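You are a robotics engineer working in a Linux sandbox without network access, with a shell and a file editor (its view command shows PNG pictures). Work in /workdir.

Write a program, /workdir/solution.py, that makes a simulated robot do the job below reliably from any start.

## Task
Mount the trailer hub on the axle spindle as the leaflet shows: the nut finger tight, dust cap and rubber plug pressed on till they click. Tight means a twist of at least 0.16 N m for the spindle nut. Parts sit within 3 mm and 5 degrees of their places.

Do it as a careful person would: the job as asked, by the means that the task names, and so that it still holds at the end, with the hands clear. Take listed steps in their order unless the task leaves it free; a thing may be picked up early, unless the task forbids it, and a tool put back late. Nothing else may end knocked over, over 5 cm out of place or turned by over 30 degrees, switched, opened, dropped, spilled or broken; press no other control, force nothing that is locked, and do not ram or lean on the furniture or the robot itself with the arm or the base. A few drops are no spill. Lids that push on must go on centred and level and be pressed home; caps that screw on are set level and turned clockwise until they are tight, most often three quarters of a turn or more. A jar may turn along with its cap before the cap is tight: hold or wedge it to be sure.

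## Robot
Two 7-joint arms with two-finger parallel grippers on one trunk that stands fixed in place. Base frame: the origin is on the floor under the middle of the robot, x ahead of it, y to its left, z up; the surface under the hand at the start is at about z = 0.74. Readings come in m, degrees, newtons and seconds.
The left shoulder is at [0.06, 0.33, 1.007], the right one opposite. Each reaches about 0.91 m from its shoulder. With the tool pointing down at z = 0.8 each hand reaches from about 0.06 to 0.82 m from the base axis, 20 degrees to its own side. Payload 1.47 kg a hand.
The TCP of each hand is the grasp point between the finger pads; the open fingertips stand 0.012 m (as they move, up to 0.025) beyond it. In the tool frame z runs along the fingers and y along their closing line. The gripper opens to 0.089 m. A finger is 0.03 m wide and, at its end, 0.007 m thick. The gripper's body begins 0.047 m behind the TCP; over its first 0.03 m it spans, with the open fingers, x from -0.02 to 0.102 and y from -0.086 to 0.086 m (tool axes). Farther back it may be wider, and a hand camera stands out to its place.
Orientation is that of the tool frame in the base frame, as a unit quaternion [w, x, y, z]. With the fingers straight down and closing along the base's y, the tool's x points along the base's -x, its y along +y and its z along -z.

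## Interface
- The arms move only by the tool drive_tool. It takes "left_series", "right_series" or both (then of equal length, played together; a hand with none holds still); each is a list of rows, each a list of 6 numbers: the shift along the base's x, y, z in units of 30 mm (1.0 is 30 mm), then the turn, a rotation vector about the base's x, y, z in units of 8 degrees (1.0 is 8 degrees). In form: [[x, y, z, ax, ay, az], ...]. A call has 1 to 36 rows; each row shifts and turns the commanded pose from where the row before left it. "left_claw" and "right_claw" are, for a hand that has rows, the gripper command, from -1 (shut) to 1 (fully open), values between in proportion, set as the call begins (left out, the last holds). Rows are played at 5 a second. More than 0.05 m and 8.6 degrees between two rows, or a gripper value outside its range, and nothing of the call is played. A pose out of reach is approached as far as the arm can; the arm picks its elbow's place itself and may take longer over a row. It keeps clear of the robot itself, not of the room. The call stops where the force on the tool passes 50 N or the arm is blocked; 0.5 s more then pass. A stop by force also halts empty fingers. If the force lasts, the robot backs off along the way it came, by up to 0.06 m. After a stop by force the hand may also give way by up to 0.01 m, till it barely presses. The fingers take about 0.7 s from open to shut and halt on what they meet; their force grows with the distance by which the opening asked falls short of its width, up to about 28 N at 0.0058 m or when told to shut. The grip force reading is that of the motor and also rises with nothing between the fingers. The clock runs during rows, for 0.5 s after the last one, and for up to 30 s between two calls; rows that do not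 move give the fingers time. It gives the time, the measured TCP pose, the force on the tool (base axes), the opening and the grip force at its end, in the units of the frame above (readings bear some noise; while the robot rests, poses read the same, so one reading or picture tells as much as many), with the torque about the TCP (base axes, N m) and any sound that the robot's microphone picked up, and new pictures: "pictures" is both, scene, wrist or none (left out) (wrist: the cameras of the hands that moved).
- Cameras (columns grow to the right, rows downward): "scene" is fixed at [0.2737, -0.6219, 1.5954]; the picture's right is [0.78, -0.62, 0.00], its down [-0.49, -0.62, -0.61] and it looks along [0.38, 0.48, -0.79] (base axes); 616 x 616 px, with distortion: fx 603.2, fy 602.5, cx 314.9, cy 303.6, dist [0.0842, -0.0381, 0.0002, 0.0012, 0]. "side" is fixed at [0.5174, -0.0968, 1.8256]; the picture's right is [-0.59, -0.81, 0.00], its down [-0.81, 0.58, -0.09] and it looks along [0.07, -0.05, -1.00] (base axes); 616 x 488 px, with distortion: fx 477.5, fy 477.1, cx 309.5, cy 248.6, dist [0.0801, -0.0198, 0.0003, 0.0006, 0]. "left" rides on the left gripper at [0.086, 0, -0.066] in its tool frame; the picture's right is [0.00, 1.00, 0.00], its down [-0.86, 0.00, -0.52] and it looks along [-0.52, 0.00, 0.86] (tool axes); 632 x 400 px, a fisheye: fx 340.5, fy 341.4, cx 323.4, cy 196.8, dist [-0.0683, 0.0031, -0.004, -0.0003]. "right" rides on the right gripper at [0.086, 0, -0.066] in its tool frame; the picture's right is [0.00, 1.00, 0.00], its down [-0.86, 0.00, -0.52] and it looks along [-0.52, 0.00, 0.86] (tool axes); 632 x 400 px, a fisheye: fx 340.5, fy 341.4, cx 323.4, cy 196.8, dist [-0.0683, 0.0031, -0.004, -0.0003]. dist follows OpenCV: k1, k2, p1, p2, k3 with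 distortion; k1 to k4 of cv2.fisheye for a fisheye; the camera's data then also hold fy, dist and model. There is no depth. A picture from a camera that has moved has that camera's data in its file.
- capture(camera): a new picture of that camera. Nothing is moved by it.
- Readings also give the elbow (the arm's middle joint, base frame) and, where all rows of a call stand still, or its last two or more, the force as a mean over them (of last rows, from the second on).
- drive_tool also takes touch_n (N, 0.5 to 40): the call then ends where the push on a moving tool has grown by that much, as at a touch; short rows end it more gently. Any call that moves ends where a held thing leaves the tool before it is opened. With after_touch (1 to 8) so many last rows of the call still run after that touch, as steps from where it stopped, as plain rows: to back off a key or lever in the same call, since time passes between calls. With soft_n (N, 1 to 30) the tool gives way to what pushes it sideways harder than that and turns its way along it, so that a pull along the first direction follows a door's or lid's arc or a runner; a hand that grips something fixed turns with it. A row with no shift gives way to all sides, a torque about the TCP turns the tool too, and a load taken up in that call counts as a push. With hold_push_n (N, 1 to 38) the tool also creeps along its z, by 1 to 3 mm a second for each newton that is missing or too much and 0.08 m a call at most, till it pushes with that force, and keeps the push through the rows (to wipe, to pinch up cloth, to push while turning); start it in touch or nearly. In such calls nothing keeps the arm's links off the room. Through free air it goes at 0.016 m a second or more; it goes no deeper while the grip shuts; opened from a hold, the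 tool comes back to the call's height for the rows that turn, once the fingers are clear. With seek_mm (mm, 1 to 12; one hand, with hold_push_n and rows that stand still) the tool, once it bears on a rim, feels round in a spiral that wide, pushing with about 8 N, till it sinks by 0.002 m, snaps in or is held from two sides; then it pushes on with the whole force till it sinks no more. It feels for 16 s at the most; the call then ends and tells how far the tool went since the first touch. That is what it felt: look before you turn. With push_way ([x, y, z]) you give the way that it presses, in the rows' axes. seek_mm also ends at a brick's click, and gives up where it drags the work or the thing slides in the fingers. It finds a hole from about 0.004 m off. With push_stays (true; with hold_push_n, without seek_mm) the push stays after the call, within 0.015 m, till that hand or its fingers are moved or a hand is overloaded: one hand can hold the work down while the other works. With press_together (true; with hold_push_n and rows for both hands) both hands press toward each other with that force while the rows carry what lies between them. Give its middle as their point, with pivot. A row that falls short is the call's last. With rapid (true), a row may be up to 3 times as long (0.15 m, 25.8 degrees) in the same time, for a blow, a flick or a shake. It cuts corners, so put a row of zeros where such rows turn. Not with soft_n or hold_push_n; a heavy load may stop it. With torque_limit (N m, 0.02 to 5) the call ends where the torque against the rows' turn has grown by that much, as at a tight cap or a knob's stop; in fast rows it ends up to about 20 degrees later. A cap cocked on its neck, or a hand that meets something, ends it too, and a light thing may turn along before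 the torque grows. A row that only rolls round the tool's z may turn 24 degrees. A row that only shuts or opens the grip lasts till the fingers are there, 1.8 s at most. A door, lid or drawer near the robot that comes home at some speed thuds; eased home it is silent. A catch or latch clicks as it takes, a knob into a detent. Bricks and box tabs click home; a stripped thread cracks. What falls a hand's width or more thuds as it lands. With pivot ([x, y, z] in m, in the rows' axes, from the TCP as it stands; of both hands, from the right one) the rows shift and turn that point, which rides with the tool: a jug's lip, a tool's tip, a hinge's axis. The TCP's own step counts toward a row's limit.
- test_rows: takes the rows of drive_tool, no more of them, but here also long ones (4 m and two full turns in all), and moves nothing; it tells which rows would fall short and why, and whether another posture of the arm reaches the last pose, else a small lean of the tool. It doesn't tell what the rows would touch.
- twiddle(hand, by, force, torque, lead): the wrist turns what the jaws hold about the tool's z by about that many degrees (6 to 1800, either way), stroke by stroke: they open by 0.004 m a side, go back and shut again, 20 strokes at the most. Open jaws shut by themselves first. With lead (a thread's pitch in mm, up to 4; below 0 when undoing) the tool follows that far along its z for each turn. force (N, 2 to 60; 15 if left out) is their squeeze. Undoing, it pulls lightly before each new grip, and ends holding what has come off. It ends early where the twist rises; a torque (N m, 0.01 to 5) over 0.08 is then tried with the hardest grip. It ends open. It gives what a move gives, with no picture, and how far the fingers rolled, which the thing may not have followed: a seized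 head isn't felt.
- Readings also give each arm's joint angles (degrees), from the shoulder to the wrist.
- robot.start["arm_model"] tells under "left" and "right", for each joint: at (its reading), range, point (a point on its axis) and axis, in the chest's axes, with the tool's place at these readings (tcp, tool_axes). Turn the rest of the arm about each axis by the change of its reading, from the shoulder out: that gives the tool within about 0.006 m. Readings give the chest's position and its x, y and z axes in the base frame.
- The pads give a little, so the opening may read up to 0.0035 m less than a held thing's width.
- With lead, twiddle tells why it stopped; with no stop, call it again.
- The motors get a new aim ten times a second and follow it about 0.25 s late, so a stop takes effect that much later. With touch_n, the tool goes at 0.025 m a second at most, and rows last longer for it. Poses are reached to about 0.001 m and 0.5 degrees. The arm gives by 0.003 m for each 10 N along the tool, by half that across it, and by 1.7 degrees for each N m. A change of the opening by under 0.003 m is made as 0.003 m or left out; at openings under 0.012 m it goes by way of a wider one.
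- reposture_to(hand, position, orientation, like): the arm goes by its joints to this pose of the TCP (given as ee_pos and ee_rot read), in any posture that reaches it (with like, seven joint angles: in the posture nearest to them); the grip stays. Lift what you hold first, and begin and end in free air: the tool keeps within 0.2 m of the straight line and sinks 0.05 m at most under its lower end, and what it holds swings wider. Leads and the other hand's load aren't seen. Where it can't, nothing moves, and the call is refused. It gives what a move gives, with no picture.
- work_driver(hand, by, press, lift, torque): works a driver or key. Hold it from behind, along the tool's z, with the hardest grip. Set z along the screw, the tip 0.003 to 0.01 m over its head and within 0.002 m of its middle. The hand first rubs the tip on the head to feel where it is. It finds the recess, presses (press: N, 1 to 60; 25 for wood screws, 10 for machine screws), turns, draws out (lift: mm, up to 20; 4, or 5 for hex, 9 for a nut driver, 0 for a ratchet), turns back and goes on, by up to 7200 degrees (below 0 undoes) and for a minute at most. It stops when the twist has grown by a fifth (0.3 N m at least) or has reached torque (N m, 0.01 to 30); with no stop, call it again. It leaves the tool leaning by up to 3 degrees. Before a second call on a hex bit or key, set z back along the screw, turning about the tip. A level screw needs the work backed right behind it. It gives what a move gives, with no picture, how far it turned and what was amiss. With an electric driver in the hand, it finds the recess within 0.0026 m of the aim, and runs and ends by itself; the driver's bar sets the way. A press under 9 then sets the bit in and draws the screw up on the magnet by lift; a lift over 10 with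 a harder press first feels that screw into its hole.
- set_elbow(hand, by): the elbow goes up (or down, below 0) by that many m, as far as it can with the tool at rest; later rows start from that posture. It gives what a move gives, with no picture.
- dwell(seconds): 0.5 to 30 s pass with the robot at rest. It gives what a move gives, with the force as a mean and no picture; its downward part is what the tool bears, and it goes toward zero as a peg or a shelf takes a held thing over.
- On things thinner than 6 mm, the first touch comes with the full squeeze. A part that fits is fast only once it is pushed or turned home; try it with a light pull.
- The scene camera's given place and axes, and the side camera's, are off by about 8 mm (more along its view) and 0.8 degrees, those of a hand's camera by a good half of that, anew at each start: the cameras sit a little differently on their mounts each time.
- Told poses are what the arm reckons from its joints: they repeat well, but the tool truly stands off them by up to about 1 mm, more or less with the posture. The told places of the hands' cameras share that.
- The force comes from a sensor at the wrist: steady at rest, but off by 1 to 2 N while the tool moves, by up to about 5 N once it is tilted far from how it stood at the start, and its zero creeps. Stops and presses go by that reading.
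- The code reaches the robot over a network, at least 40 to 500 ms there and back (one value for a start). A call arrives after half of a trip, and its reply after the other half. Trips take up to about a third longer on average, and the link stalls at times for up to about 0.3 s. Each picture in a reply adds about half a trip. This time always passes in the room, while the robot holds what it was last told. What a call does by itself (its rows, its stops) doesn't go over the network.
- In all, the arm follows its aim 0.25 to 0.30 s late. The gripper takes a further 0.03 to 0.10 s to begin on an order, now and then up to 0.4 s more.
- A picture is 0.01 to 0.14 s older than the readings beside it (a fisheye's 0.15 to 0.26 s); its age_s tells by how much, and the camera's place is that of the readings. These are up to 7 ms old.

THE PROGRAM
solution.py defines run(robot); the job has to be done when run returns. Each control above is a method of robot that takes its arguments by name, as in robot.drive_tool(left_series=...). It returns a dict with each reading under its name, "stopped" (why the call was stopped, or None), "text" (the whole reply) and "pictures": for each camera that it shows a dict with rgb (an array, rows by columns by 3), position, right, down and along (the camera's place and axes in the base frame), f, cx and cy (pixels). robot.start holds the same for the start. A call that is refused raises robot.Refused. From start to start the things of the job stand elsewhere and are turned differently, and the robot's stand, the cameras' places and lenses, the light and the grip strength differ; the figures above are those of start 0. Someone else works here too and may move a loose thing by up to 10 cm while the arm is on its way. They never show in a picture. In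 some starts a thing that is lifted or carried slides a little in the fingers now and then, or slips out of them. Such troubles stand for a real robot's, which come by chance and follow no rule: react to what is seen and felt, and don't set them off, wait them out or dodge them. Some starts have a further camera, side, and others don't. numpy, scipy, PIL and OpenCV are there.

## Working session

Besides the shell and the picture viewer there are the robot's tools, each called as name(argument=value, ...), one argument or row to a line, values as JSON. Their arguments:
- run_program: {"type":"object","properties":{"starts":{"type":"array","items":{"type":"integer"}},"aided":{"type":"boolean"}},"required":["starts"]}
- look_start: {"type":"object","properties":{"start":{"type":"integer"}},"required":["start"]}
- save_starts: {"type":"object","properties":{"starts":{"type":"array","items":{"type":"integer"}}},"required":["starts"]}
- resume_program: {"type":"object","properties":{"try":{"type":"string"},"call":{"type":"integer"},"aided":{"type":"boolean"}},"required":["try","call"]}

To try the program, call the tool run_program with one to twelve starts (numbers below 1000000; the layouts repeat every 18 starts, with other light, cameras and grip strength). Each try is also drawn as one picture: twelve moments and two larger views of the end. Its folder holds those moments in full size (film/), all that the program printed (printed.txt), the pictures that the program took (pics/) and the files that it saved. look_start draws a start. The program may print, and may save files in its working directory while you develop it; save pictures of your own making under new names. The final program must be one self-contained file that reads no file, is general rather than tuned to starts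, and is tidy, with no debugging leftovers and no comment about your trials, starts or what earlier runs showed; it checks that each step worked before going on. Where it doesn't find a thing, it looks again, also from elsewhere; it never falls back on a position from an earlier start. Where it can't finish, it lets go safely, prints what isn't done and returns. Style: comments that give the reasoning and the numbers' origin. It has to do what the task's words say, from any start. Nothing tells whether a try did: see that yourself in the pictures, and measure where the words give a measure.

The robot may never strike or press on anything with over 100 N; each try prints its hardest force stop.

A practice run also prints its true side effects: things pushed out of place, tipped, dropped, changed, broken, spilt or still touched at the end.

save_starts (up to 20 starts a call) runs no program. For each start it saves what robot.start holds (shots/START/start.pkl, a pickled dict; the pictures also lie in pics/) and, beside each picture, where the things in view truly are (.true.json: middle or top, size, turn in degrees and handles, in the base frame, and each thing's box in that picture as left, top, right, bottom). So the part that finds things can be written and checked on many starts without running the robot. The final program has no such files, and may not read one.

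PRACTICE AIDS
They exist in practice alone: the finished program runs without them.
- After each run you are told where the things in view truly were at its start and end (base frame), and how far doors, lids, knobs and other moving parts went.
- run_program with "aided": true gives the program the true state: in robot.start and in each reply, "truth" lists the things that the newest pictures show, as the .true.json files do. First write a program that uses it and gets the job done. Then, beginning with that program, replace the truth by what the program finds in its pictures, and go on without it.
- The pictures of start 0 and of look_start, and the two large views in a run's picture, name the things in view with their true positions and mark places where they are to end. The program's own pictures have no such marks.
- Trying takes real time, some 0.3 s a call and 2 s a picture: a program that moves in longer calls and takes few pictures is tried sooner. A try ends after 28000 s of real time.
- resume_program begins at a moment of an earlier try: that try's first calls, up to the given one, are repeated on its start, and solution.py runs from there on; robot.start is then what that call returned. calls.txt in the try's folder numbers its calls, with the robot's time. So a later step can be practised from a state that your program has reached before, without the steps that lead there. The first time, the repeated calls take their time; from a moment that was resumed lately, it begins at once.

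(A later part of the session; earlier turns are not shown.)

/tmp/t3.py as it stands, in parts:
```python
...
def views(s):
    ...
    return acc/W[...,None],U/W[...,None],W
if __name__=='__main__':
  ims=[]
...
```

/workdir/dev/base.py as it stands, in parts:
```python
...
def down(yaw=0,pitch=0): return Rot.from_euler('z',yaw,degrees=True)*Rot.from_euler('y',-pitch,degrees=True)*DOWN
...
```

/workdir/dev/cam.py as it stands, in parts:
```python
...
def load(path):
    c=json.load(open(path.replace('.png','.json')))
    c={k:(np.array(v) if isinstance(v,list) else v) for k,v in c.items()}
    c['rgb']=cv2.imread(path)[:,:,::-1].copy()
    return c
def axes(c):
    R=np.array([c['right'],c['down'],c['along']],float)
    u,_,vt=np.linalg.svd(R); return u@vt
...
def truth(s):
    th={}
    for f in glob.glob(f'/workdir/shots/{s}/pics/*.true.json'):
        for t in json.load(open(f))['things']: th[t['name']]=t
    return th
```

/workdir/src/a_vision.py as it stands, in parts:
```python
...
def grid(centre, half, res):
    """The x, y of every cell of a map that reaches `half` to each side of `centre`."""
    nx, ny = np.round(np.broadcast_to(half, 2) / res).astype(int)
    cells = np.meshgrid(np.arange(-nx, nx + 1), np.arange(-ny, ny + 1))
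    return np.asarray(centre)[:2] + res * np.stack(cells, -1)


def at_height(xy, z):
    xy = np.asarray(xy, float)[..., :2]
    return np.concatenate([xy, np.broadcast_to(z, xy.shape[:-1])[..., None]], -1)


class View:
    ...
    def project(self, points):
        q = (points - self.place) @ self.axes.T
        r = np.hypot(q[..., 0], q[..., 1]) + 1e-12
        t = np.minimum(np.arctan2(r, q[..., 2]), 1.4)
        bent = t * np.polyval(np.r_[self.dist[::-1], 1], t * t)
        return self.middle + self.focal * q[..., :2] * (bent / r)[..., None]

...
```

View /workdir/v/a.png

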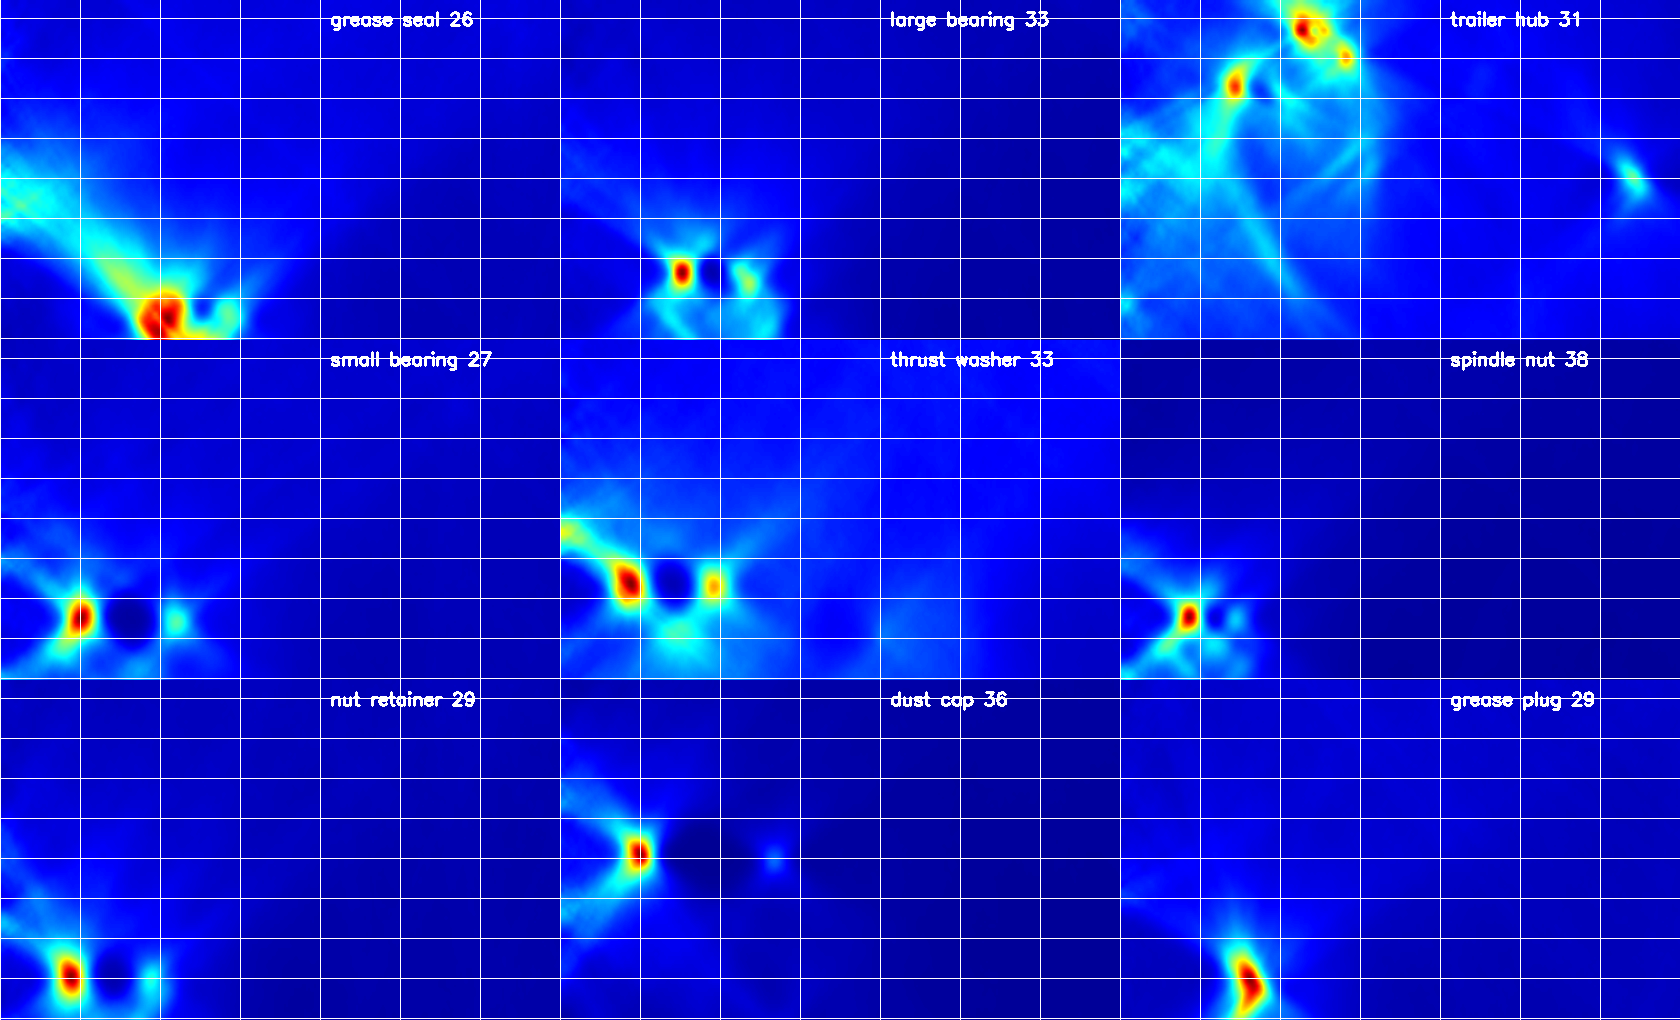

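```bash
cd /workdir && cat > /tmp/t5.py <<'E'
import sys; sys.path.insert(0,'/tmp')
from t3 import *
def prep(vs):
    for v in vs:
        L=v.log; rg=L[...,0]-L[...,1]; gb=L[...,1]-L[...,2]
        w=(rg>0.05)&(rg<0.4)&(gb>0.2)&(gb<0.8)&(L.mean(-1)>np.log(60))
        v.wood=np.median(L[w],0); v.log=L-v.wood
def mosaic(vs,c,half,res,z):
    G=grid(c,half,res); H,W_=G.shape[:2]
    Gs=cv2.resize(G,None,fx=1/8,fy=1/8,interpolation=cv2.INTER_LINEAR); P=at_height(Gs,z)
    acc=0;U=0;W=1e-6
    for v in vs:
        d=P-v.place; n=np.linalg.norm(d,axis=-1)
        m=cv2.resize(np.dstack([v.project(P),(d[...,2]/n)**4/n**2]).astype(np.float32),None,fx=8,fy=8,interpolation=cv2.INTER_LINEAR)
        m=cv2.copyMakeBorder(m,0,8,0,8,cv2.BORDER_REPLICATE)[:H,:W_]
        uv=np.ascontiguousarray(m[...,:2])
        L=cv2.remap(v.log,uv,None,cv2.INTER_LINEAR); w=cv2.remap(v.mask,uv,None,cv2.INTER_NEAREST)*m[...,2]
        gx=cv2.Sobel(L,-1,1,0,scale=1/8); gy=cv2.Sobel(L,-1,0,1,scale=1/8)
        one=np.ones((1,3),np.float32)
        xx,yy,xy=(cv2.transform(a,one) for a in (gx*gx,gy*gy,gx*gy))
        e=w/(xx+yy+0.08**2)
        acc=acc+L*w[...,None]; U=U+np.dstack([(xx-yy)*e,2*xy*e]); W=W+w
    return G,acc/W[...,None],U/W[...,None],W
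def ring(r,res):
    g=grid((0,0),r+3*res,res); rho=np.linalg.norm(g,axis=-1); k=np.exp(-0.5*((rho-r)/res/0.6)**2); k/=k.sum()
    a=2*np.arctan2(g[...,1],g[...,0]); return k,k*np.cos(a),k*np.sin(a)
def edge(U,r,res):
    k,c,s=ring(r,res); return cv2.filter2D(U[...,0],-1,c)+cv2.filter2D(U[...,1],-1,s)
PARTS={'grease seal':(7,(21.5,28.3),25.5),'large bearing':(16,(15.3,22.8),19),'trailer hub':(40,(64,),57),'small bearing':(15,(10.3,21.8),16),
'thrust washer':(24,(8.9,19.1),14),'spindle nut':(15,(8.5,14.4),11.5),'nut retainer':(11,(8.9,18.7),14),'dust cap':(41,(10.2,26.8),18),'grease plug':(10,(16,),8)}
if __name__=='__main__':
  rows=[]
  for s in range(108,120):
    vs=views(s); prep(vs); T=cam.truth(s%18); t=time.time(); print(s,np.exp(vs[3].wood).round(),np.exp(vs[11].wood).round())
    for n,(z,rs,rm) in PARTS.items():
        res=0.001
        G,L,U,W=mosaic(vs,(0.57,-0.08),(0.31,0.66),res,0.74+z/1000)
        E=[edge(U,r/1000,res) for r in rs]; mid=edge(U,rm/1000,res); k=ring(rm/1000,res)[0]
        C=cv2.filter2D(L,-1,k); V=np.sqrt(np.maximum(cv2.filter2D(L*L,-1,k)-C*C,0).mean(-1))
        S=np.min(E,0)*0.5+np.mean(E,0)*0.5-np.maximum(mid,0)*0.5
        dist=np.linalg.norm(G-T[n]['centre'][:2],axis=-1)
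        def ft(i): return np.r_[S[i],E[0][i],E[-1][i],mid[i],C[i][0]-C[i][1],C[i][1]-C[i][2],C[i].mean(),V[i],G[i]]
        i=np.unravel_index(np.argmax(np.where(dist<0.006,S,-1)),S.shape); rows.append((s,n,1,ft(i),dist[i]))
        S2=np.where(dist>0.012,S,-1)
        for q in range(4):
            i=np.unravel_index(np.argmax(S2),S.shape); near=min(T,key=lambda m:np.linalg.norm(G[i]-T[m]['centre'][:2]))
            rows.append((s,n,0,ft(i),near if np.linalg.norm(G[i]-T[near]['centre'][:2])<0.02 else '?')); S2[np.linalg.norm(G-G[i],axis=-1)<0.015]=-1
    print(time.time()-t)
  pickle.dump(rows,open('/tmp/rows.pkl','wb'))
  np.set_printoptions(precision=2,suppress=True,linewidth=200)
  for n in PARTS:
    A=np.array([r[3] for r in rows if r[1]==n and r[2]]); print(n,'err',np.array([r[4] for r in rows if r[1]==n and r[2]])*1000); print('  min',A.min(0)[:8],'\n  max',A.max(0)[:8])
    for r in sorted([r for r in rows if r[1]==n and not r[2]],key=lambda r:-r[3][0])[:4]: print('     F',r[0],r[3],r[4])
E
python3 /tmp/t5.py
```

```text
108 [217. 188. 142.] [203. 173. 134.]
9.538594007492065
109 [188. 158. 117.] [176. 153. 116.]
10.342499494552612
110 [193. 173. 133.] [196. 170. 130.]
10.6467764377594
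111 [211. 184. 144.] [197. 170. 129.]
9.371715545654297
112 [177. 146. 113.] [171. 156. 125.]
9.41917872428894
113 [196. 166. 124.] [177. 148. 110.]
9.62463116645813
114 [186. 156. 113.] [152. 133. 100.]
9.570329666137695
115 [178. 157. 125.] [177. 154. 121.]
9.104037046432495
116 [205. 179. 136.] [196. 173. 132.]
9.838404893875122
117 [177. 153. 115.] [177. 145. 108.]
9.630677700042725
118 [189. 163. 129.] [172. 154. 122.]
9.793518304824829
119 [187. 160. 123.] [164. 146. 118.]
9.626743793487549
grease seal err [2.24 1.   1.41 2.24 1.41 1.41 1.   1.41 1.41 1.   1.41 2.24]
  min [ 0.41  0.83  0.53  0.25  0.32 -0.04 -0.24  0.03] 
  max [ 0.56  0.87  0.68  0.41  0.38  0.04 -0.11  0.07]
     F 114 [ 0.29  0.67  0.43  0.4  -0.04 -0.09 -0.36  0.09  0.46  0.31] large bearing
     F 117 [ 0.29  0.56  0.47  0.41 -0.04 -0.06 -0.39  0.21  0.38  0.28] large bearing
     F 119 [ 0.27  0.49  0.43  0.35 -0.05 -0.08 -0.34  0.12  0.57  0.35] large bearing
     F 111 [ 0.26  0.38  0.31  0.14  0.09 -0.26 -0.72  0.22  0.61  0.02] ?
large bearing err [2.   1.   0.   1.   1.   1.   1.   0.   1.   0.   2.   1.41]
  min [ 0.4   0.66  0.43  0.1  -0.16 -0.32 -0.19  0.02] 
  max [ 0.78  0.96  0.85  0.21 -0.14 -0.25  0.37  0.39]
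     F 118 [ 0.28  0.48  0.61  0.46  0.18 -0.02 -0.45  0.19  0.78 -0.44] grease seal
     F 109 [ 0.25  0.39  0.52  0.35  0.13 -0.05 -0.36  0.11  0.67 -0.28] grease seal
     F 112 [ 0.25  0.38  0.56  0.36  0.11 -0.06 -0.41  0.11  0.63 -0.32] grease seal
     F 113 [ 0.25  0.46  0.47  0.43  0.13 -0.06 -0.37  0.18  0.45 -0.43] grease seal
trailer hub err [1.   1.   1.41 1.   1.   1.41 1.   1.   0.   0.   2.   0.  ]
  min [ 0.59  0.62  0.62  0.02 -0.17 -0.31 -0.58  0.09] 
  max [ 0.71  0.73  0.73  0.07 -0.14 -0.26 -0.47  0.2 ]
     F 110 [ 0.22  0.23  0.23  0.01 -0.1  -0.13 -0.66  0.45  0.85 -0.72] ?
     F 114 [ 0.22  0.22  0.22 -0.02 -0.1  -0.16 -0.69  0.43  0.86 -0.72] ?
     F 118 [ 0.2   0.2   0.2  -0.   -0.11 -0.16 -0.61  0.42  0.84 -0.72] ?
     F 110 [ 0.19  0.21  0.21  0.04 -0.1  -0.21  0.06  0.2   0.85  0.07] ?
small bearing err [1.41 1.   1.   1.   1.41 2.   1.   1.   1.41 1.   1.   2.24]
  min [ 0.54  0.76  0.47  0.   -0.18 -0.29 -0.22  0.01] 
  max [ 0.79  0.94  0.75  0.04 -0.14 -0.26  0.21  0.09]
     F 114 [ 0.29  0.68  0.33  0.26  0.02  0.39 -0.13  0.05  0.58 -0.26] nut retainer
     F 108 [ 0.28  0.65  0.38  0.34  0.01  0.38 -0.11  0.05  0.43 -0.19] nut retainer
     F 110 [ 0.27  0.62  0.34  0.28 -0.    0.35  0.01  0.04  0.4  -0.37] nut retainer
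     F 116 [ 0.27  0.61  0.35  0.29 -0.    0.36 -0.06  0.07  0.59 -0.43] nut retainer
thrust washer err [1.41 0.   1.   1.41 1.41 1.   1.   1.41 1.41 1.   2.24 2.  ]
  min [ 0.68  0.7   0.69  0.   -0.2  -0.3   0.08  0.01] 
  max [ 0.81  0.82  0.8   0.04 -0.19 -0.29  0.23  0.04]
     F 113 [ 0.42  0.52  0.4   0.01  0.01  0.33 -0.17  0.16  0.46 -0.53] nut retainer
     F 112 [ 0.33  0.4   0.38  0.11  0.02  0.33 -0.28  0.13  0.4  -0.06] nut retainer
     F 111 [ 0.32  0.49  0.29  0.04  0.02  0.33 -0.25  0.1   0.7  -0.16] nut retainer
     F 119 [ 0.31  0.45  0.33  0.08  0.02  0.31 -0.26  0.15  0.61 -0.09] nut retainer
spindle nut err [1.   1.   0.   1.   1.   1.41 1.41 0.   1.   0.   2.24 2.  ]
  min [ 0.36  0.8   0.51  0.33 -0.16 -0.3  -0.22  0.03] 
  max [ 0.57  0.95  0.69  0.46 -0.15 -0.27  0.13  0.09]
     F 111 [ 0.33  0.45  0.47  0.26 -0.14 -0.24 -0.2   0.13  0.82 -0.18] ?
     F 110 [ 0.28  0.2   0.8   0.14 -0.   -0.02 -1.01  0.14  0.64  0.43] large bearing
     F 114 [ 0.25  0.36  0.36  0.22 -0.07 -0.16 -0.36  0.55  0.46  0.3 ] large bearing
     F 117 [ 0.25  0.32  0.42  0.2  -0.09 -0.19 -0.49  0.7   0.38  0.28] large bearing
nut retainer err [1.   1.   1.   2.24 1.41 2.24 1.41 1.41 2.   0.   2.   2.  ]
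  min [ 0.53  0.8   0.47  0.02 -0.    0.41 -0.24  0.03] 
  max [0.82 0.96 0.79 0.12 0.03 0.46 0.03 0.05]
     F 118 [ 0.32  0.35  0.4   0.07 -0.1  -0.13  0.02  0.07  0.66 -0.21] thrust washer
     F 114 [ 0.32  0.34  0.44  0.09 -0.11 -0.15 -0.02  0.07  0.69 -0.17] thrust washer
     F 116 [ 0.28  0.28  0.31  0.01 -0.18 -0.19 -1.37  0.31  0.88 -0.74] ?
     F 111 [ 0.28  0.33  0.4   0.14 -0.12 -0.19 -0.05  0.07  0.53 -0.21] thrust washer
dust cap err [1.   1.   1.   1.41 0.   2.   2.   1.41 1.41 0.   2.   2.24]
  min [ 0.68  0.91  0.62  0.01 -0.2  -0.31  0.05  0.04] 
  max [ 0.87  0.97  0.85  0.06 -0.18 -0.28  0.25  0.1 ]
     F 111 [ 0.33  0.63  0.4   0.26 -0.13 -0.25 -0.77  0.09  0.81 -0.17] ?
     F 108 [ 0.32  0.48  0.48  0.31 -0.13 -0.22 -0.61  0.29  0.7   0.03] trailer hub
     F 111 [ 0.31  0.29  0.56  0.09 -0.13 -0.25 -1.03  0.55  0.54  0.16] trailer hub
     F 114 [ 0.29  0.56  0.32  0.18 -0.11 -0.25 -0.82  0.11  0.77 -0.17] ?
grease plug err [1.   1.41 0.   1.41 1.   2.   1.   0.   0.   1.41 1.   0.  ]
  min [ 0.75  0.75  0.75 -0.   -0.17 -0.32 -0.89  0.  ] 
  max [ 0.85  0.85  0.85  0.01 -0.15 -0.28 -0.76  0.02]
     F 109 [ 0.66  0.68  0.68  0.05 -0.   -0.04 -1.    0.11  0.44  0.22] large bearing
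     F 108 [ 0.62  0.68  0.68  0.11  0.   -0.02 -0.94  0.06  0.41 -0.04] large bearing
     F 114 [ 0.61  0.64  0.64  0.06  0.01 -0.   -0.91  0.08  0.46  0.31] large bearing
     F 110 [ 0.6   0.69  0.69  0.18 -0.   -0.02 -0.99  0.05  0.64  0.43] large bearing
```

```bash
cd /workdir && cat > src/a_head.py <<'E'
"""Mounts a trailer hub on its spindle, part by part as the leaflet shows.

Lengths are in mm and angles in degrees, in the base frame unless said otherwise.
A pose of the tool is (x, y, z, yaw, pitch): yaw is the way the hand's camera faces and
pitch leans the fingers that way; at pitch 0 they point straight down.
"""
from dataclasses import dataclass

import cv2
import numpy as np
from scipy.optimize import least_squares
from scipy.spatial.transform import Rotation

# Tints are log(red/green) and log(green/blue) less those of the table's wood in the
# same picture, which takes out the light's colour and the camera's cast.
GREY, ORANGE, YELLOW, RED = (-0.16, -0.28), (0.35, 0.0), (0.01, 0.43), (0.55, -0.27)


@dataclass(frozen=True)
class Part:
    """A round part. The sizes are measured on the parts; heights count from its underside."""
    name: str
    height: float
    radius: float
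    seat: float     # height of its underside above the table once it is mounted
    width: float    # the gripper's reading when it holds the part
    squeeze: float  # the opening asked for: 6 mm short gives the full force, rubber gets less
    bite: float     # height of the fingertips on the part
    face: float     # height of the flat ring by which it is seen from above
    edges: tuple    # radii of that ring's edges
    band: float     # radius at which the ring is plain and has its tint
    tint: tuple = GREY


SEAL = Part("grease seal", 8, 28, 45, 53, 52, 1, 7.5, (22.0, 28.2), 25.3, ORANGE)
LARGE = Part("large bearing", 16, 27, 54, 52.6, 45, 1, 16, (15.4, 22.6), 19)
HUB = Part("hub", 77, 64, 45.5, 54, 45, 50, 40, (64,), 57)
SMALL = Part("small bearing", 15, 22.5, 107.5, 43.2, 36, 7, 15, (10.5, 21.7), 16)
WASHER = Part("washer", 3, 19, 122.5, 38.2, 31, -2, 3, (9.0, 19.0), 14)
NUT = Part("nut", 15, 15.6, 125.5, 27, 20, 4, 15, (8.5, 14.3), 11.5)
RETAINER = Part("nut retainer", 11, 18.5, 131.5, 36.7, 31, 2, 11, (9.1, 18.6), 14, YELLOW)
CAP = Part("dust cap", 41, 28.5, 116.5, 56.5, 53, 18, 41, (10.4, 26.7), 18)
PLUG = Part("rubber plug", 13, 16, 154.5, 31.3, 28, 4, 10, (16,), 8)
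PARTS = (SEAL, LARGE, HUB, SMALL, WASHER, NUT, RETAINER, CAP, PLUG)  # the leaflet's order

SPINDLE_TOP, SPINDLE_TIP_RADIUS = 149.3, 8
PLATE_TOP, PLATE_HALF = 8, 70
REST_TOP, REST_BASE = 21, 12    # the washer lies on the ridge of a wooden rest
STUD_TOP, STUD_CIRCLE = 65, 49  # the hub's four wheel studs
LEAFLET_HALF, LEAFLET_TOP, LEAFLET_LEAN = 205, 280, np.radians(29)

# Where parts are sought: all of the table top that the two hands reach (middle, half sides).
AREA = (np.array([590.0, -60.0]), (350, 680))


class Trouble(Exception):
    """A step did not work."""


def heading(angle):
    """The unit vectors, in the table's plane, at these angles."""
    return np.stack([np.cos(np.radians(angle)), np.sin(np.radians(angle))], -1)


def at_height(xy, z):
    xy = np.asarray(xy, float)[..., :2]
    return np.concatenate([xy, np.broadcast_to(z, xy.shape[:-1])[..., None]], -1)


def apart(a, b):
    """Distance in the table's plane."""
    return np.linalg.norm(np.asarray(a)[..., :2] - np.asarray(b)[..., :2], axis=-1)


# ---------------------------------------------------------------- the hand's shape

def tool_axes(yaw, pitch):
    return Rotation.from_euler("ZY", [yaw, 180 - pitch], degrees=True)


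def fingertip(opening):
    """How far the tips stand beyond the TCP: 12 mm when open, more as their 55 mm links swing in."""
    return np.sqrt(55 ** 2 - (opening / 2 - 9) ** 2) - 30


def hand_blocks(opening):
    """Blocks of points (tool frame) that fill the hand; the first four are the fingers."""
    y, z = opening / 2, fingertip(opening)
    boxes = [((-16, 16), (y, y + 7), (z - 11, z)),           # fingertip
             ((-16, 16), (y, y + 14), (z - 50, z - 11)),     # finger
             ((-9, 9), (y, y + 28), (-45, z - 42)),          # link
             ((-9, 9), (20, y + 45), (-70, -42)),            # knuckle
             ((-28, 28), (0, 52), (-77, -47)),               # palm
             ((-38, 38), (0, 52), (-120, -77)),              # body
             ((-60, -38), (0, 18), (-120, -82)),             # box at the back
             ((38, 110), (0, 14), (-100, -63)),              # camera on its bracket
             ((-48, 48), (0, 48), (-170, -120))]             # wrist
    blocks = []
    for box in boxes:
        sides = [np.linspace(low, high, int((high - low) / 11) + 2) for low, high in box]
        points = np.stack(np.meshgrid(*sides), -1).reshape(-1, 3)
        blocks += [points, points * (1, -1, 1)]
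    return blocks


E
cat > src/b_vision.py <<'E'
# ---------------------------------------------------------------- seeing

class View:
    """One picture of a hand's fisheye camera."""

    def __init__(self, picture, mount):
        self.rgb = np.ascontiguousarray(picture["rgb"])
        self.focal = np.array([picture["f"], picture["fy"]])
        self.middle = np.array([picture["cx"], picture["cy"]])
        self.dist = np.array(picture["dist"], float)
        self.told_place = 1000 * np.array(picture["position"])
        self.told_axes = Rotation.from_matrix([picture[k] for k in ("right", "down", "along")]).as_matrix()
        self.correct(mount)
        # Wood is the one large warm surface, and the yardstick for all colours.
        tone = np.log(self.rgb.astype(np.float32) + 8)
        warm = tints(tone)
        wood = (abs(warm[..., 0] - 0.2) < 0.18) & (abs(warm[..., 1] - 0.47) < 0.33) & (self.rgb[..., 1] > 50)
        self.tone = tone - np.median(tone[wood if wood.sum() > 2000 else tone[..., 0] > 0], 0)
        self.valid = np.zeros(self.rgb.shape[:2], np.float32)
        self.valid[4:-4, 25:-25] = 1  # the lens darkens the corners

    def correct(self, mount):
        """Apply how far the camera sits off its told place (shift and turn, in its own axes)."""
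        self.place = self.told_place + mount[:3] @ self.told_axes
        self.axes = Rotation.from_rotvec(-mount[3:6], degrees=True).as_matrix() @ self.told_axes

    def hide(self, points):
        """Leave out the part of the picture that a body with these points covers."""
        outline = cv2.convexHull(self.project(points).astype(np.int32))
        cv2.fillPoly(self.valid, [outline], 0)
        cv2.polylines(self.valid, [outline], True, 0, 7)

    def project(self, points):
        q = (points - self.place) @ self.axes.T
        r = np.hypot(q[..., 0], q[..., 1]) + 1e-9
        t = np.minimum(np.arctan2(r, q[..., 2]), 1.4)  # the lens model folds back beyond 80 degrees
        bent = t * np.polyval(np.r_[self.dist[::-1], 1], t * t)
        return self.middle + self.focal * q[..., :2] * (bent / r)[..., None]

    def bearings(self, pixels):
        flat = ((pixels - self.middle) / self.focal).reshape(-1, 1, 2)
        return at_height(cv2.fisheye.undistortPoints(flat, np.eye(3), self.dist)[:, 0], 1.0)

    def on_plane(self, bearings, z):
        rays = bearings @ self.axes
        return self.place + rays * ((z - self.place[2]) / rays[:, 2:])

    def sample(self, image, points):
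        return cv2.remap(image, self.project(points).astype(np.float32), None, cv2.INTER_CUBIC)


def tints(tone):
    return tone[..., :2] - tone[..., 1:]


def is_wood(tone):
    return (np.linalg.norm(tints(tone), axis=-1) < 0.17) & (tone.mean(-1) > -0.7)


def cells(centre, counts, size):
    """The x, y of the cells of a map around a centre."""
    sides = [size * (np.arange(n) - (n - 1) / 2) for n in np.broadcast_to(counts, 2)]
    return np.asarray(centre)[:2] + np.stack(np.meshgrid(*sides), -1)


def calibrate(views, table):
    """How the camera truly sits on the hand, and the table's height, from the wood's grain.

    A speck of grain must fall on the same spot of the table in all views. These differ
    in place, yaw and pitch, which fixes all six figures of the mount.
    """
    sift, specks = cv2.SIFT_create(1500, contrastThreshold=0.008), []
    for view in views:
        xy = cells(view.on_plane(np.array([[0, -0.1, 1]]), table)[0], 750, 0.8)
        plane = at_height(xy, table)
        wood = is_wood(view.sample(view.tone, plane)) & (view.sample(view.valid, plane) > 0.5)
        grey = cv2.cvtColor(view.sample(view.rgb, plane), cv2.COLOR_RGB2GRAY)
        found, looks = sift.detectAndCompute(grey, cv2.erode(wood.astype(np.uint8), np.ones((13, 13))))
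        if len(found) > 10:
            specks.append((view, at_height(xy[0, 0] + 0.8 * cv2.KeyPoint_convert(found), table), looks))
    pairs = []
    for i, (one, here, looks) in enumerate(specks):
        for other, there, others in specks[:i]:
            a, b = np.array([(m.queryIdx, m.trainIdx) for m, n in cv2.BFMatcher().knnMatch(looks, others, k=2)
                             if m.distance < 0.75 * n.distance], int).reshape(-1, 2).T
            near = apart(here[a], there[b]) < 40
            if near.sum() > 5:
                pairs.append((one, other, one.bearings(one.project(here[a[near]])), other.project(there[b[near]])))
    if len(pairs) < 2 * len(views):
        raise Trouble("too little of the table's grain is seen to calibrate a hand's camera")

    def misfit(guess):
        for view in views:
            view.correct(guess)
        return np.concatenate([(other.project(one.on_plane(rays, guess[6])) - pixels).ravel()
                               for one, other, rays, pixels in pairs])

    guess = np.r_[np.zeros(6), table]
    for loss, pixels in (("soft_l1", 2.0), ("cauchy", 0.6)):
        guess = least_squares(misfit, guess, loss=loss, f_scale=pixels, x_scale="jac", max_nfev=40).x
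    if np.median(abs(misfit(guess))) > 1.5:
        raise Trouble("the views of a hand's camera do not agree")
    return guess[:6], guess[6]


class Plan:
    """Views blended into a map of one level plane. Only what lies at its height comes out sharp."""

    def __init__(self, views, centre, half, z, size=1.0):
        counts = np.ceil(np.broadcast_to(half, 2) / size / 4).astype(int)
        self.size, self.xy = size, cells(centre, 8 * counts, size)
        coarse = at_height(cells(centre, counts, 8 * size), z)
        tone, edge, total = 0, 0, 1e-12
        for view in views:
            # Near and steep views count most. Projection is smooth: every 8th cell is enough.
            distance = np.linalg.norm(coarse - view.place, axis=-1)
            merit = (view.place[2] - z) ** 4 / distance ** 6
            pixels, merit = (cv2.resize(a.astype(np.float32), None, fx=8, fy=8) for a in (view.project(coarse), merit))
            weight = merit * cv2.remap(view.valid, pixels, None, cv2.INTER_NEAREST)
            seen = cv2.remap(view.tone, pixels, None, cv2.INTER_LINEAR)
            dx, dy = (cv2.Sobel(seen, -1, *way, scale=0.125 / size) for way in ((1, 0), (0, 1)))
            xx, yy, xy = (cv2.transform(a, np.ones((1, 3))) for a in (dx * dx, dy * dy, dx * dy))
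            # Edges as doubled angles, so that dark-on-light equals light-on-dark; their
            # strength levels off at 8 % a mm, about twice that of the wood's grain.
            edge = edge + (xx - yy + 2j * xy) * (weight / (xx + yy + 0.08 ** 2))
            tone, total = tone + seen * weight[..., None], total + weight
        self.tone, self.edge, self.seen = tone / total[..., None], edge / total, total > 1e-9

    def ring(self, radius):
        offsets = cells((0, 0), 2 * int(radius / self.size) + 7, self.size)
        weights = np.exp(-0.5 * ((apart(offsets, (0, 0)) - radius) / (0.6 * self.size)) ** 2)
        return weights / weights.sum(), np.arctan2(offsets[..., 1], offsets[..., 0])

    def ring_mean(self, values, radius):
        return cv2.filter2D(values, -1, self.ring(radius)[0])

    def ring_edge(self, radius):
        """For each cell, how much of a circle round it is an edge (0 to 1)."""
        weights, angle = self.ring(radius)
        return (cv2.filter2D(self.edge.real.copy(), -1, weights * np.cos(2 * angle))
                + cv2.filter2D(self.edge.imag.copy(), -1, weights * np.sin(2 * angle)))

    def likeness(self, part):
        """For each cell, how well the part's top ring fits there: about 0.7 for the part itself."""
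        edges = [self.ring_edge(radius) for radius in part.edges]
        tone = self.ring_mean(self.tone, part.band)
        mottle = np.sqrt(np.maximum(self.ring_mean(self.tone ** 2, part.band) - tone ** 2, 0).mean(-1))
        score = (np.min(edges, 0) + np.mean(edges, 0)) / 2 - 0.4 * mottle
        score -= 2 * np.maximum(np.linalg.norm(tints(tone) - part.tint, axis=-1) - 0.06, 0)
        if part.edges[-1] - part.band > 4:  # a narrower ring is all edge in a blurred picture
            score -= np.maximum(self.ring_edge(part.band), 0)
        if part is PLUG:  # it has one edge only, but it is black
            score -= np.maximum(tone.mean(-1) + 0.55, 0)
        return np.where(self.ring_mean(self.seen.astype(np.float32), part.edges[-1]) > 0.7, score, -1)

    def best(self, score):
        cell = np.unravel_index(np.argmax(score), score.shape)
        return float(score[cell]), self.xy[cell]

    def at(self, values, xy):
        column, row = np.moveaxis(np.rint((xy - self.xy[0, 0]) / self.size).astype(int), -1, 0)
        return values[row.clip(0, len(values) - 1), column.clip(0, values.shape[1] - 1)]

    def sides(self, centre, yaws, distance, along):
        """For each yaw, how much of a straight side is an edge; it faces that way, so far from the centre."""
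        xy = centre[:2] + distance * heading(yaws)[..., None, :] + along[:, None] * heading(yaws + 90)[..., None, :]
        return (self.at(self.edge, xy).mean(-1) * np.exp(-2j * np.radians(yaws))).real


def polygon_yaw(views, centre, z, corners, across):
    """The way one side of a regular polygon faces."""
    yaws = np.arange(0, 360 / corners)
    half_side = across / 2 * np.tan(np.pi / corners)
    fit = Plan(views, centre, across, z, across / 80).sides(
        centre, yaws[:, None] + np.arange(0, 360, 360 / corners), across / 2, np.linspace(-0.9, 0.9, 25) * half_side)
    return np.degrees(np.angle(np.sum(fit.mean(1) * np.exp(1j * np.radians(yaws * corners))))) / corners


def yaw_of(part, views, place):
    """The way a flat of the nut faces, a stud of the hub stands, or the rest's ridge runs."""
    if part is NUT:
        return polygon_yaw(views, place, place[2] + part.height, 6, part.width)
    if part is HUB:  # bright studs on a dark flange
        plan, yaws = Plan(views, place, 64, place[2] + STUD_TOP - 3), np.arange(0, 360, 2)
        bright = plan.at(plan.tone.mean(-1), place[:2] + STUD_CIRCLE * heading(yaws))
        return np.degrees(np.angle(np.sum(bright * np.exp(4j * np.radians(yaws))))) / 4
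    if part is WASHER:  # the rest's base is 80 mm across the ridge and 70 mm along it
        plan, yaws = Plan(views, place, 64, place[2] - REST_TOP + REST_BASE), np.arange(0, 180, 2)
        along = np.linspace(-32, 32, 33)
        return float(np.argmax(sum(plan.sides(place, yaws + turn, distance, along)
                                   for turn, distance in ((0, 35), (90, 40), (180, 35), (270, 40)))) * 2)
    return 0.0


def trace(views, place, circles, slack):
    """Refine a place to a fraction of a pixel from the edges of circles (radius, height) round it.

    `slack` is how far its height may be off. Returns the place and the share of edge points that fit.
    """
    spokes, offsets = heading(np.arange(0, 360, 6)), np.arange(-2.4, 2.5, 0.1)
    guess = np.r_[place, np.zeros(len(circles))]
    for _ in range(2):
        marks = []
        for view in views:
            for k, (radius, height) in enumerate(circles):
                points = at_height(guess[:2] + (radius + offsets)[:, None, None] * spokes, guess[2] + height)
                strip = cv2.GaussianBlur(view.sample(view.rgb.astype(np.float32), points), (1, 0), 0.1, sigmaY=2.5)
                slope = np.linalg.norm(np.gradient(strip, 0.1, axis=0), axis=-1)
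                step = np.argmax(slope * np.cos(offsets / 2.2)[:, None], 0), np.arange(len(spokes))
                sure = (slope[step] > 6) & (abs(offsets[step[0]]) < 2) & (view.sample(view.valid, points)[step] > 0.5)
                if sure.any():
                    marks.append((view, view.bearings(view.project(points[step][sure])), k))

        def misfit(x):
            gaps = [apart(view.on_plane(rays, x[2] + circles[k][1]), x) - circles[k][0] - x[3 + k]
                    for view, rays, k in marks]
            # Blur shifts an edge evenly all round, so each radius may give a little too.
            return np.concatenate([[0.3 * (x[2] - place[2]) / slack], 0.3 * x[3:], *gaps])

        fit = least_squares(misfit, guess, loss=lambda z: robust(z, 1 + len(circles)), f_scale=0.25)
        guess = fit.x
    return guess[:3], np.sum(abs(fit.fun[1 + len(circles):]) < 0.5) / (len(views) * len(circles) * len(spokes))


def robust(squares, plain):
    """Cauchy's loss with its derivatives, but plain squares for the first few residuals."""
    loss = np.array([np.log1p(squares), 1 / (1 + squares), -1 / (1 + squares) ** 2])
    loss[:, :plain] = squares[:plain], np.ones(plain), np.zeros(plain)
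    return loss


E
cat > dev/off.py <<'E'
import sys,glob,time,pickle; sys.path[:0]=['/workdir/dev']
import cam
src=''.join(open(f).read() for f in sorted(glob.glob('/workdir/src/[a-y]_*.py')))
exec(compile(src,'sol','exec'))
np.set_printoptions(precision=2,suppress=True,linewidth=200)
TN=dict(zip(PARTS,['grease seal','large bearing','trailer hub','small bearing','thrust washer','spindle nut','nut retainer','dust cap','grease plug']))
def mkview(f,mount=np.zeros(6),opening=88.9):
    c=cam.load(f); v=View(c,mount)
    A=np.array([[0,1,0],[-0.857,0,-0.515],[-0.515,0,0.857]]); R=v.told_axes.T@A; tcp=v.told_place-R@np.array([86,0,-66.])
    b=hand_blocks(opening)
    for k in range(6): v.hide(tcp+b[k]@R.T)
    return v
def survey(s,run='011'):
    try: return [mkview(f,m) for f,m in pickle.load(open(f'/tmp/sv_{run}_{s}.pkl','rb'))]
    except FileNotFoundError: pass
    out=[];rec=[]
    for h in('right','left'):
        fs=sorted(glob.glob(f'/workdir/runs/{run}_start{s}/pics/*_{h}.png'))[1:9]
        vs=[mkview(f) for f in fs]; m,z=calibrate(vs,740.); print(s,h,m,round(z,2)); out+=vs; rec+=[(f,m) for f in fs]
    pickle.dump(rec,open(f'/tmp/sv_{run}_{s}.pkl','wb')); return out
E
rm src/a_vision.py; cat > /tmp/t6.py <<'E'
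exec(open('/workdir/dev/off.py').read())
for s in range(108,120):
    vs=survey(s); T=cam.truth(s%18); t=time.time(); line=''
    for p in PARTS:
        base=740+(21 if p is WASHER else 0)
        pl=Plan(vs,*AREA,base+p.face); S=pl.likeness(p); sc,xy=pl.best(S); tr=1000*np.array(T[TN[p]]['centre'][:2])
        sc2,_=pl.best(np.where(apart(pl.xy,xy)>15,S,-1))
        line+=' %s %.2f/%.2f e%.1f'%(p.name[:3],sc,sc2,apart(xy,tr))
        if p in(NUT,HUB,WASHER):
            per={NUT:60,HUB:90,WASHER:180}[p]
            line+=' y%.0f'%((yaw_of(p,vs,np.r_[xy,base])-T[TN[p]]['yaw'])%per)
    pl=Plan(vs,*AREA,748,2.0); red=pl.ring_mean(pl.tone,50); sc,xy=pl.best(-np.linalg.norm(tints(red)-RED,axis=-1))
    print(s,line,'%.0fs'%(time.time()-t),'plate',round(sc,2),xy,tints(pl.at(red,xy)))
cv2.imwrite('/workdir/v/a.png',(vs[0].rgb*(0.5+0.5*vs[0].valid[...,None])+60*(1-vs[0].valid[...,None]))[...,::-1])
E
python3 /tmp/t6.py
```

```text
108 right [ 3.63 -2.74  7.24  0.23 -0.25 -0.03] 739.06
108 left [ 1.48  0.57  4.41  0.18  0.17 -0.43] 739.15
108  gre 0.63/-0.01 e1.6 lar 0.80/0.24 e1.6 hub 0.51/0.03 e1.6 y44 sma 0.67/0.04 e1.6 was 0.68/0.19 e0.7 y89 nut 0.69/0.21 e0.7 y0 nut 0.79/-0.53 e1.6 dus 0.72/0.19 e1.6 rub 0.77/0.21 e0.7 10s plate -0.13 [595. -73.] [ 0.44 -0.21]
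109 right [ 2.19 -0.62  7.89  0.02 -0.15 -0.  ] 739.16
109 left [-2.92  1.07  3.16 -0.35 -0.35 -0.39] 739.63
109  gre 0.66/-0.02 e0.7 lar 0.75/0.15 e0.7 hub 0.59/0.09 e0.7 y45 sma 0.68/0.07 e0.7 was 0.75/0.18 e0.7 y91 nut 0.72/0.32 e1.6 y0 nut 0.68/-0.56 e1.6 dus 0.71/0.10 e1.6 rub 0.78/0.29 e0.7 10s plate -0.13 [591.  21.] [ 0.44 -0.21]
110 right [ 0.49  6.17  5.23  0.26 -0.01  0.1 ] 739.49
110 left [ 3.42 -0.58  1.92 -0.51  0.02 -0.41] 739.7
110  gre 0.65/-0.03 e0.7 lar 0.69/0.15 e0.7 hub 0.58/0.06 e0.7 y43 sma 0.53/0.05 e1.6 was 0.75/0.12 e0.7 y91 nut 0.70/0.25 e0.7 y60 nut 0.70/-0.53 e0.7 dus 0.67/0.09 e0.7 rub 0.85/0.25 e0.7 10s plate -0.14 [595. -27.] [ 0.43 -0.21]
111 right [ 2.87  2.13 -6.58 -0.29  0.15  0.29] 738.84
111 left [-3.25  2.14 -9.48 -0.02 -0.52  0.18] 738.48
111  gre 0.62/-0.08 e1.6 lar 0.29/0.25 e200.6 hub 0.52/0.09 e0.7 y45 sma 0.51/0.10 e0.7 was 0.69/0.10 e2.1 y90 nut 0.64/0.41 e1.6 y59 nut 0.50/-0.55 e2.9 dus 0.66/0.15 e1.6 rub 0.79/0.27 e0.7 11s plate -0.1 [591.  21.] [ 0.47 -0.2 ]
112 right [ 4.98 -2.66  3.86 -0.26  0.64  0.21] 739.96
112 left [ 1.44  0.62  8.77  0.32 -0.07 -0.25] 740.03
112  gre 0.68/-0.06 e0.7 lar 0.56/0.19 e0.7 hub 0.60/0.10 e0.7 y47 sma 0.71/0.05 e1.6 was 0.74/0.13 e1.6 y89 nut 0.74/0.24 e0.7 y59 nut 0.73/-0.55 e0.7 dus 0.74/0.08 e0.7 rub 0.83/0.18 e0.7 10s plate -0.13 [593. -31.] [ 0.44 -0.21]
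113 right [ 2.69  0.34  0.55  0.18  0.18 -0.66] 739.41
113 left [ 6.26 -0.54 -4.81 -0.   -0.23 -0.52] 739.54
113  gre 0.61/0.01 e1.6 lar 0.73/0.21 e0.7 hub 0.59/0.08 e0.7 y46 sma 0.78/0.09 e1.6 was 0.77/0.14 e0.7 y90 nut 0.73/0.26 e0.7 y60 nut 0.66/-0.49 e2.5 dus 0.72/0.06 e1.6 rub 0.75/0.19 e1.6 9s plate -0.11 [ 499. -123.] [ 0.46 -0.21]
114 right [ -4.08  -2.2  -10.17   0.15   0.54  -0.05] 741.55
114 left [ 1.44  1.03  9.48  0.2   0.09 -0.24] 739.53
114  gre 0.60/-0.04 e0.7 lar 0.86/0.17 e0.7 hub 0.51/0.06 e0.7 y44 sma 0.59/0.09 e1.6 was 0.66/0.08 e0.7 y90 nut 0.76/0.26 e0.7 y0 nut 0.64/-0.54 e0.7 dus 0.71/0.18 e1.6 rub 0.83/0.28 e0.7 10s plate -0.12 [593. -29.] [ 0.44 -0.22]
115 right [-2.81  2.8   6.88 -0.29 -0.02  0.22] 740.13
115 left [-2.13  5.32 11.65  0.05 -0.12  0.08] 740.65
115  gre 0.70/-0.02 e0.7 lar 0.65/0.25 e0.7 hub 0.54/0.08 e0.7 y45 sma 0.68/0.05 e0.7 was 0.70/0.08 e2.1 y91 nut 0.68/0.29 e0.7 y60 nut 0.73/-0.56 e1.6 dus 0.63/0.23 e2.1 rub 0.80/0.26 e0.7 10s plate -0.13 [645. -89.] [ 0.43 -0.21]
116 right [-4.44 -3.25 -4.68 -0.1   0.14 -0.32] 739.54
116 left [-0.29  1.79 -5.49  0.51  0.22  0.7 ] 740.06
116  gre 0.72/-0.02 e1.6 lar 0.51/0.22 e0.7 hub 0.62/0.05 e0.7 y41 sma 0.76/0.05 e1.6 was 0.72/0.12 e1.6 y89 nut 0.73/0.27 e0.7 y60 nut 0.72/-0.52 e1.6 dus 0.71/0.10 e0.7 rub 0.81/0.26 e0.7 11s plate -0.14 [649. -27.] [ 0.42 -0.21]
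117 right [-0.83  2.35 -7.37  0.4  -0.25  0.14] 739.6
117 left [ 2.89 -4.15 -7.48 -0.38  0.12  0.3 ] 740.15
117  gre 0.60/-0.01 e0.7 lar 0.86/0.18 e0.7 hub 0.58/0.05 e0.7 y45 sma 0.76/0.08 e0.7 was 0.82/0.10 e1.6 y90 nut 0.72/0.26 e0.7 y60 nut 0.69/-0.55 e0.7 dus 0.84/0.09 e0.7 rub 0.80/0.20 e1.6 10s plate -0.11 [497. -75.] [ 0.45 -0.21]
118 right [ 1.15 -2.77  1.64  0.29 -0.25 -0.05] 739.72
118 left [ 2.6   2.72 -0.52 -0.68  0.13 -0.27] 739.95
118  gre 0.66/-0.02 e0.7 lar 0.67/0.17 e1.6 hub 0.62/0.06 e2.5 y46 sma 0.76/0.06 e1.6 was 0.70/0.07 e1.6 y89 nut 0.73/0.24 e1.6 y0 nut 0.71/-0.52 e1.6 dus 0.73/0.04 e1.6 rub 0.83/0.21 e1.6 10s plate -0.14 [651. -27.] [ 0.42 -0.22]
119 right [ 1.08  3.4  -4.24  0.27 -0.02 -0.14] 740.62
119 left [-0.96  2.58 -5.34 -0.38 -0.08 -0.09] 739.59
119  gre 0.62/-0.07 e2.9 lar 0.72/0.15 e0.7 hub 0.64/0.09 e0.7 y45 sma 0.74/0.05 e2.1 was 0.68/0.08 e2.5 y89 nut 0.55/0.20 e2.5 y0 nut 0.54/-0.53 e1.6 dus 0.76/0.09 e1.6 rub 0.73/0.20 e0.7 9s plate -0.13 [593.  21.] [ 0.43 -0.22][ WARN:0@185.009] global loadsave.cpp:1063 imwrite_ Unsupported depth image for selected encoder is fallbacked to CV_8U.
```

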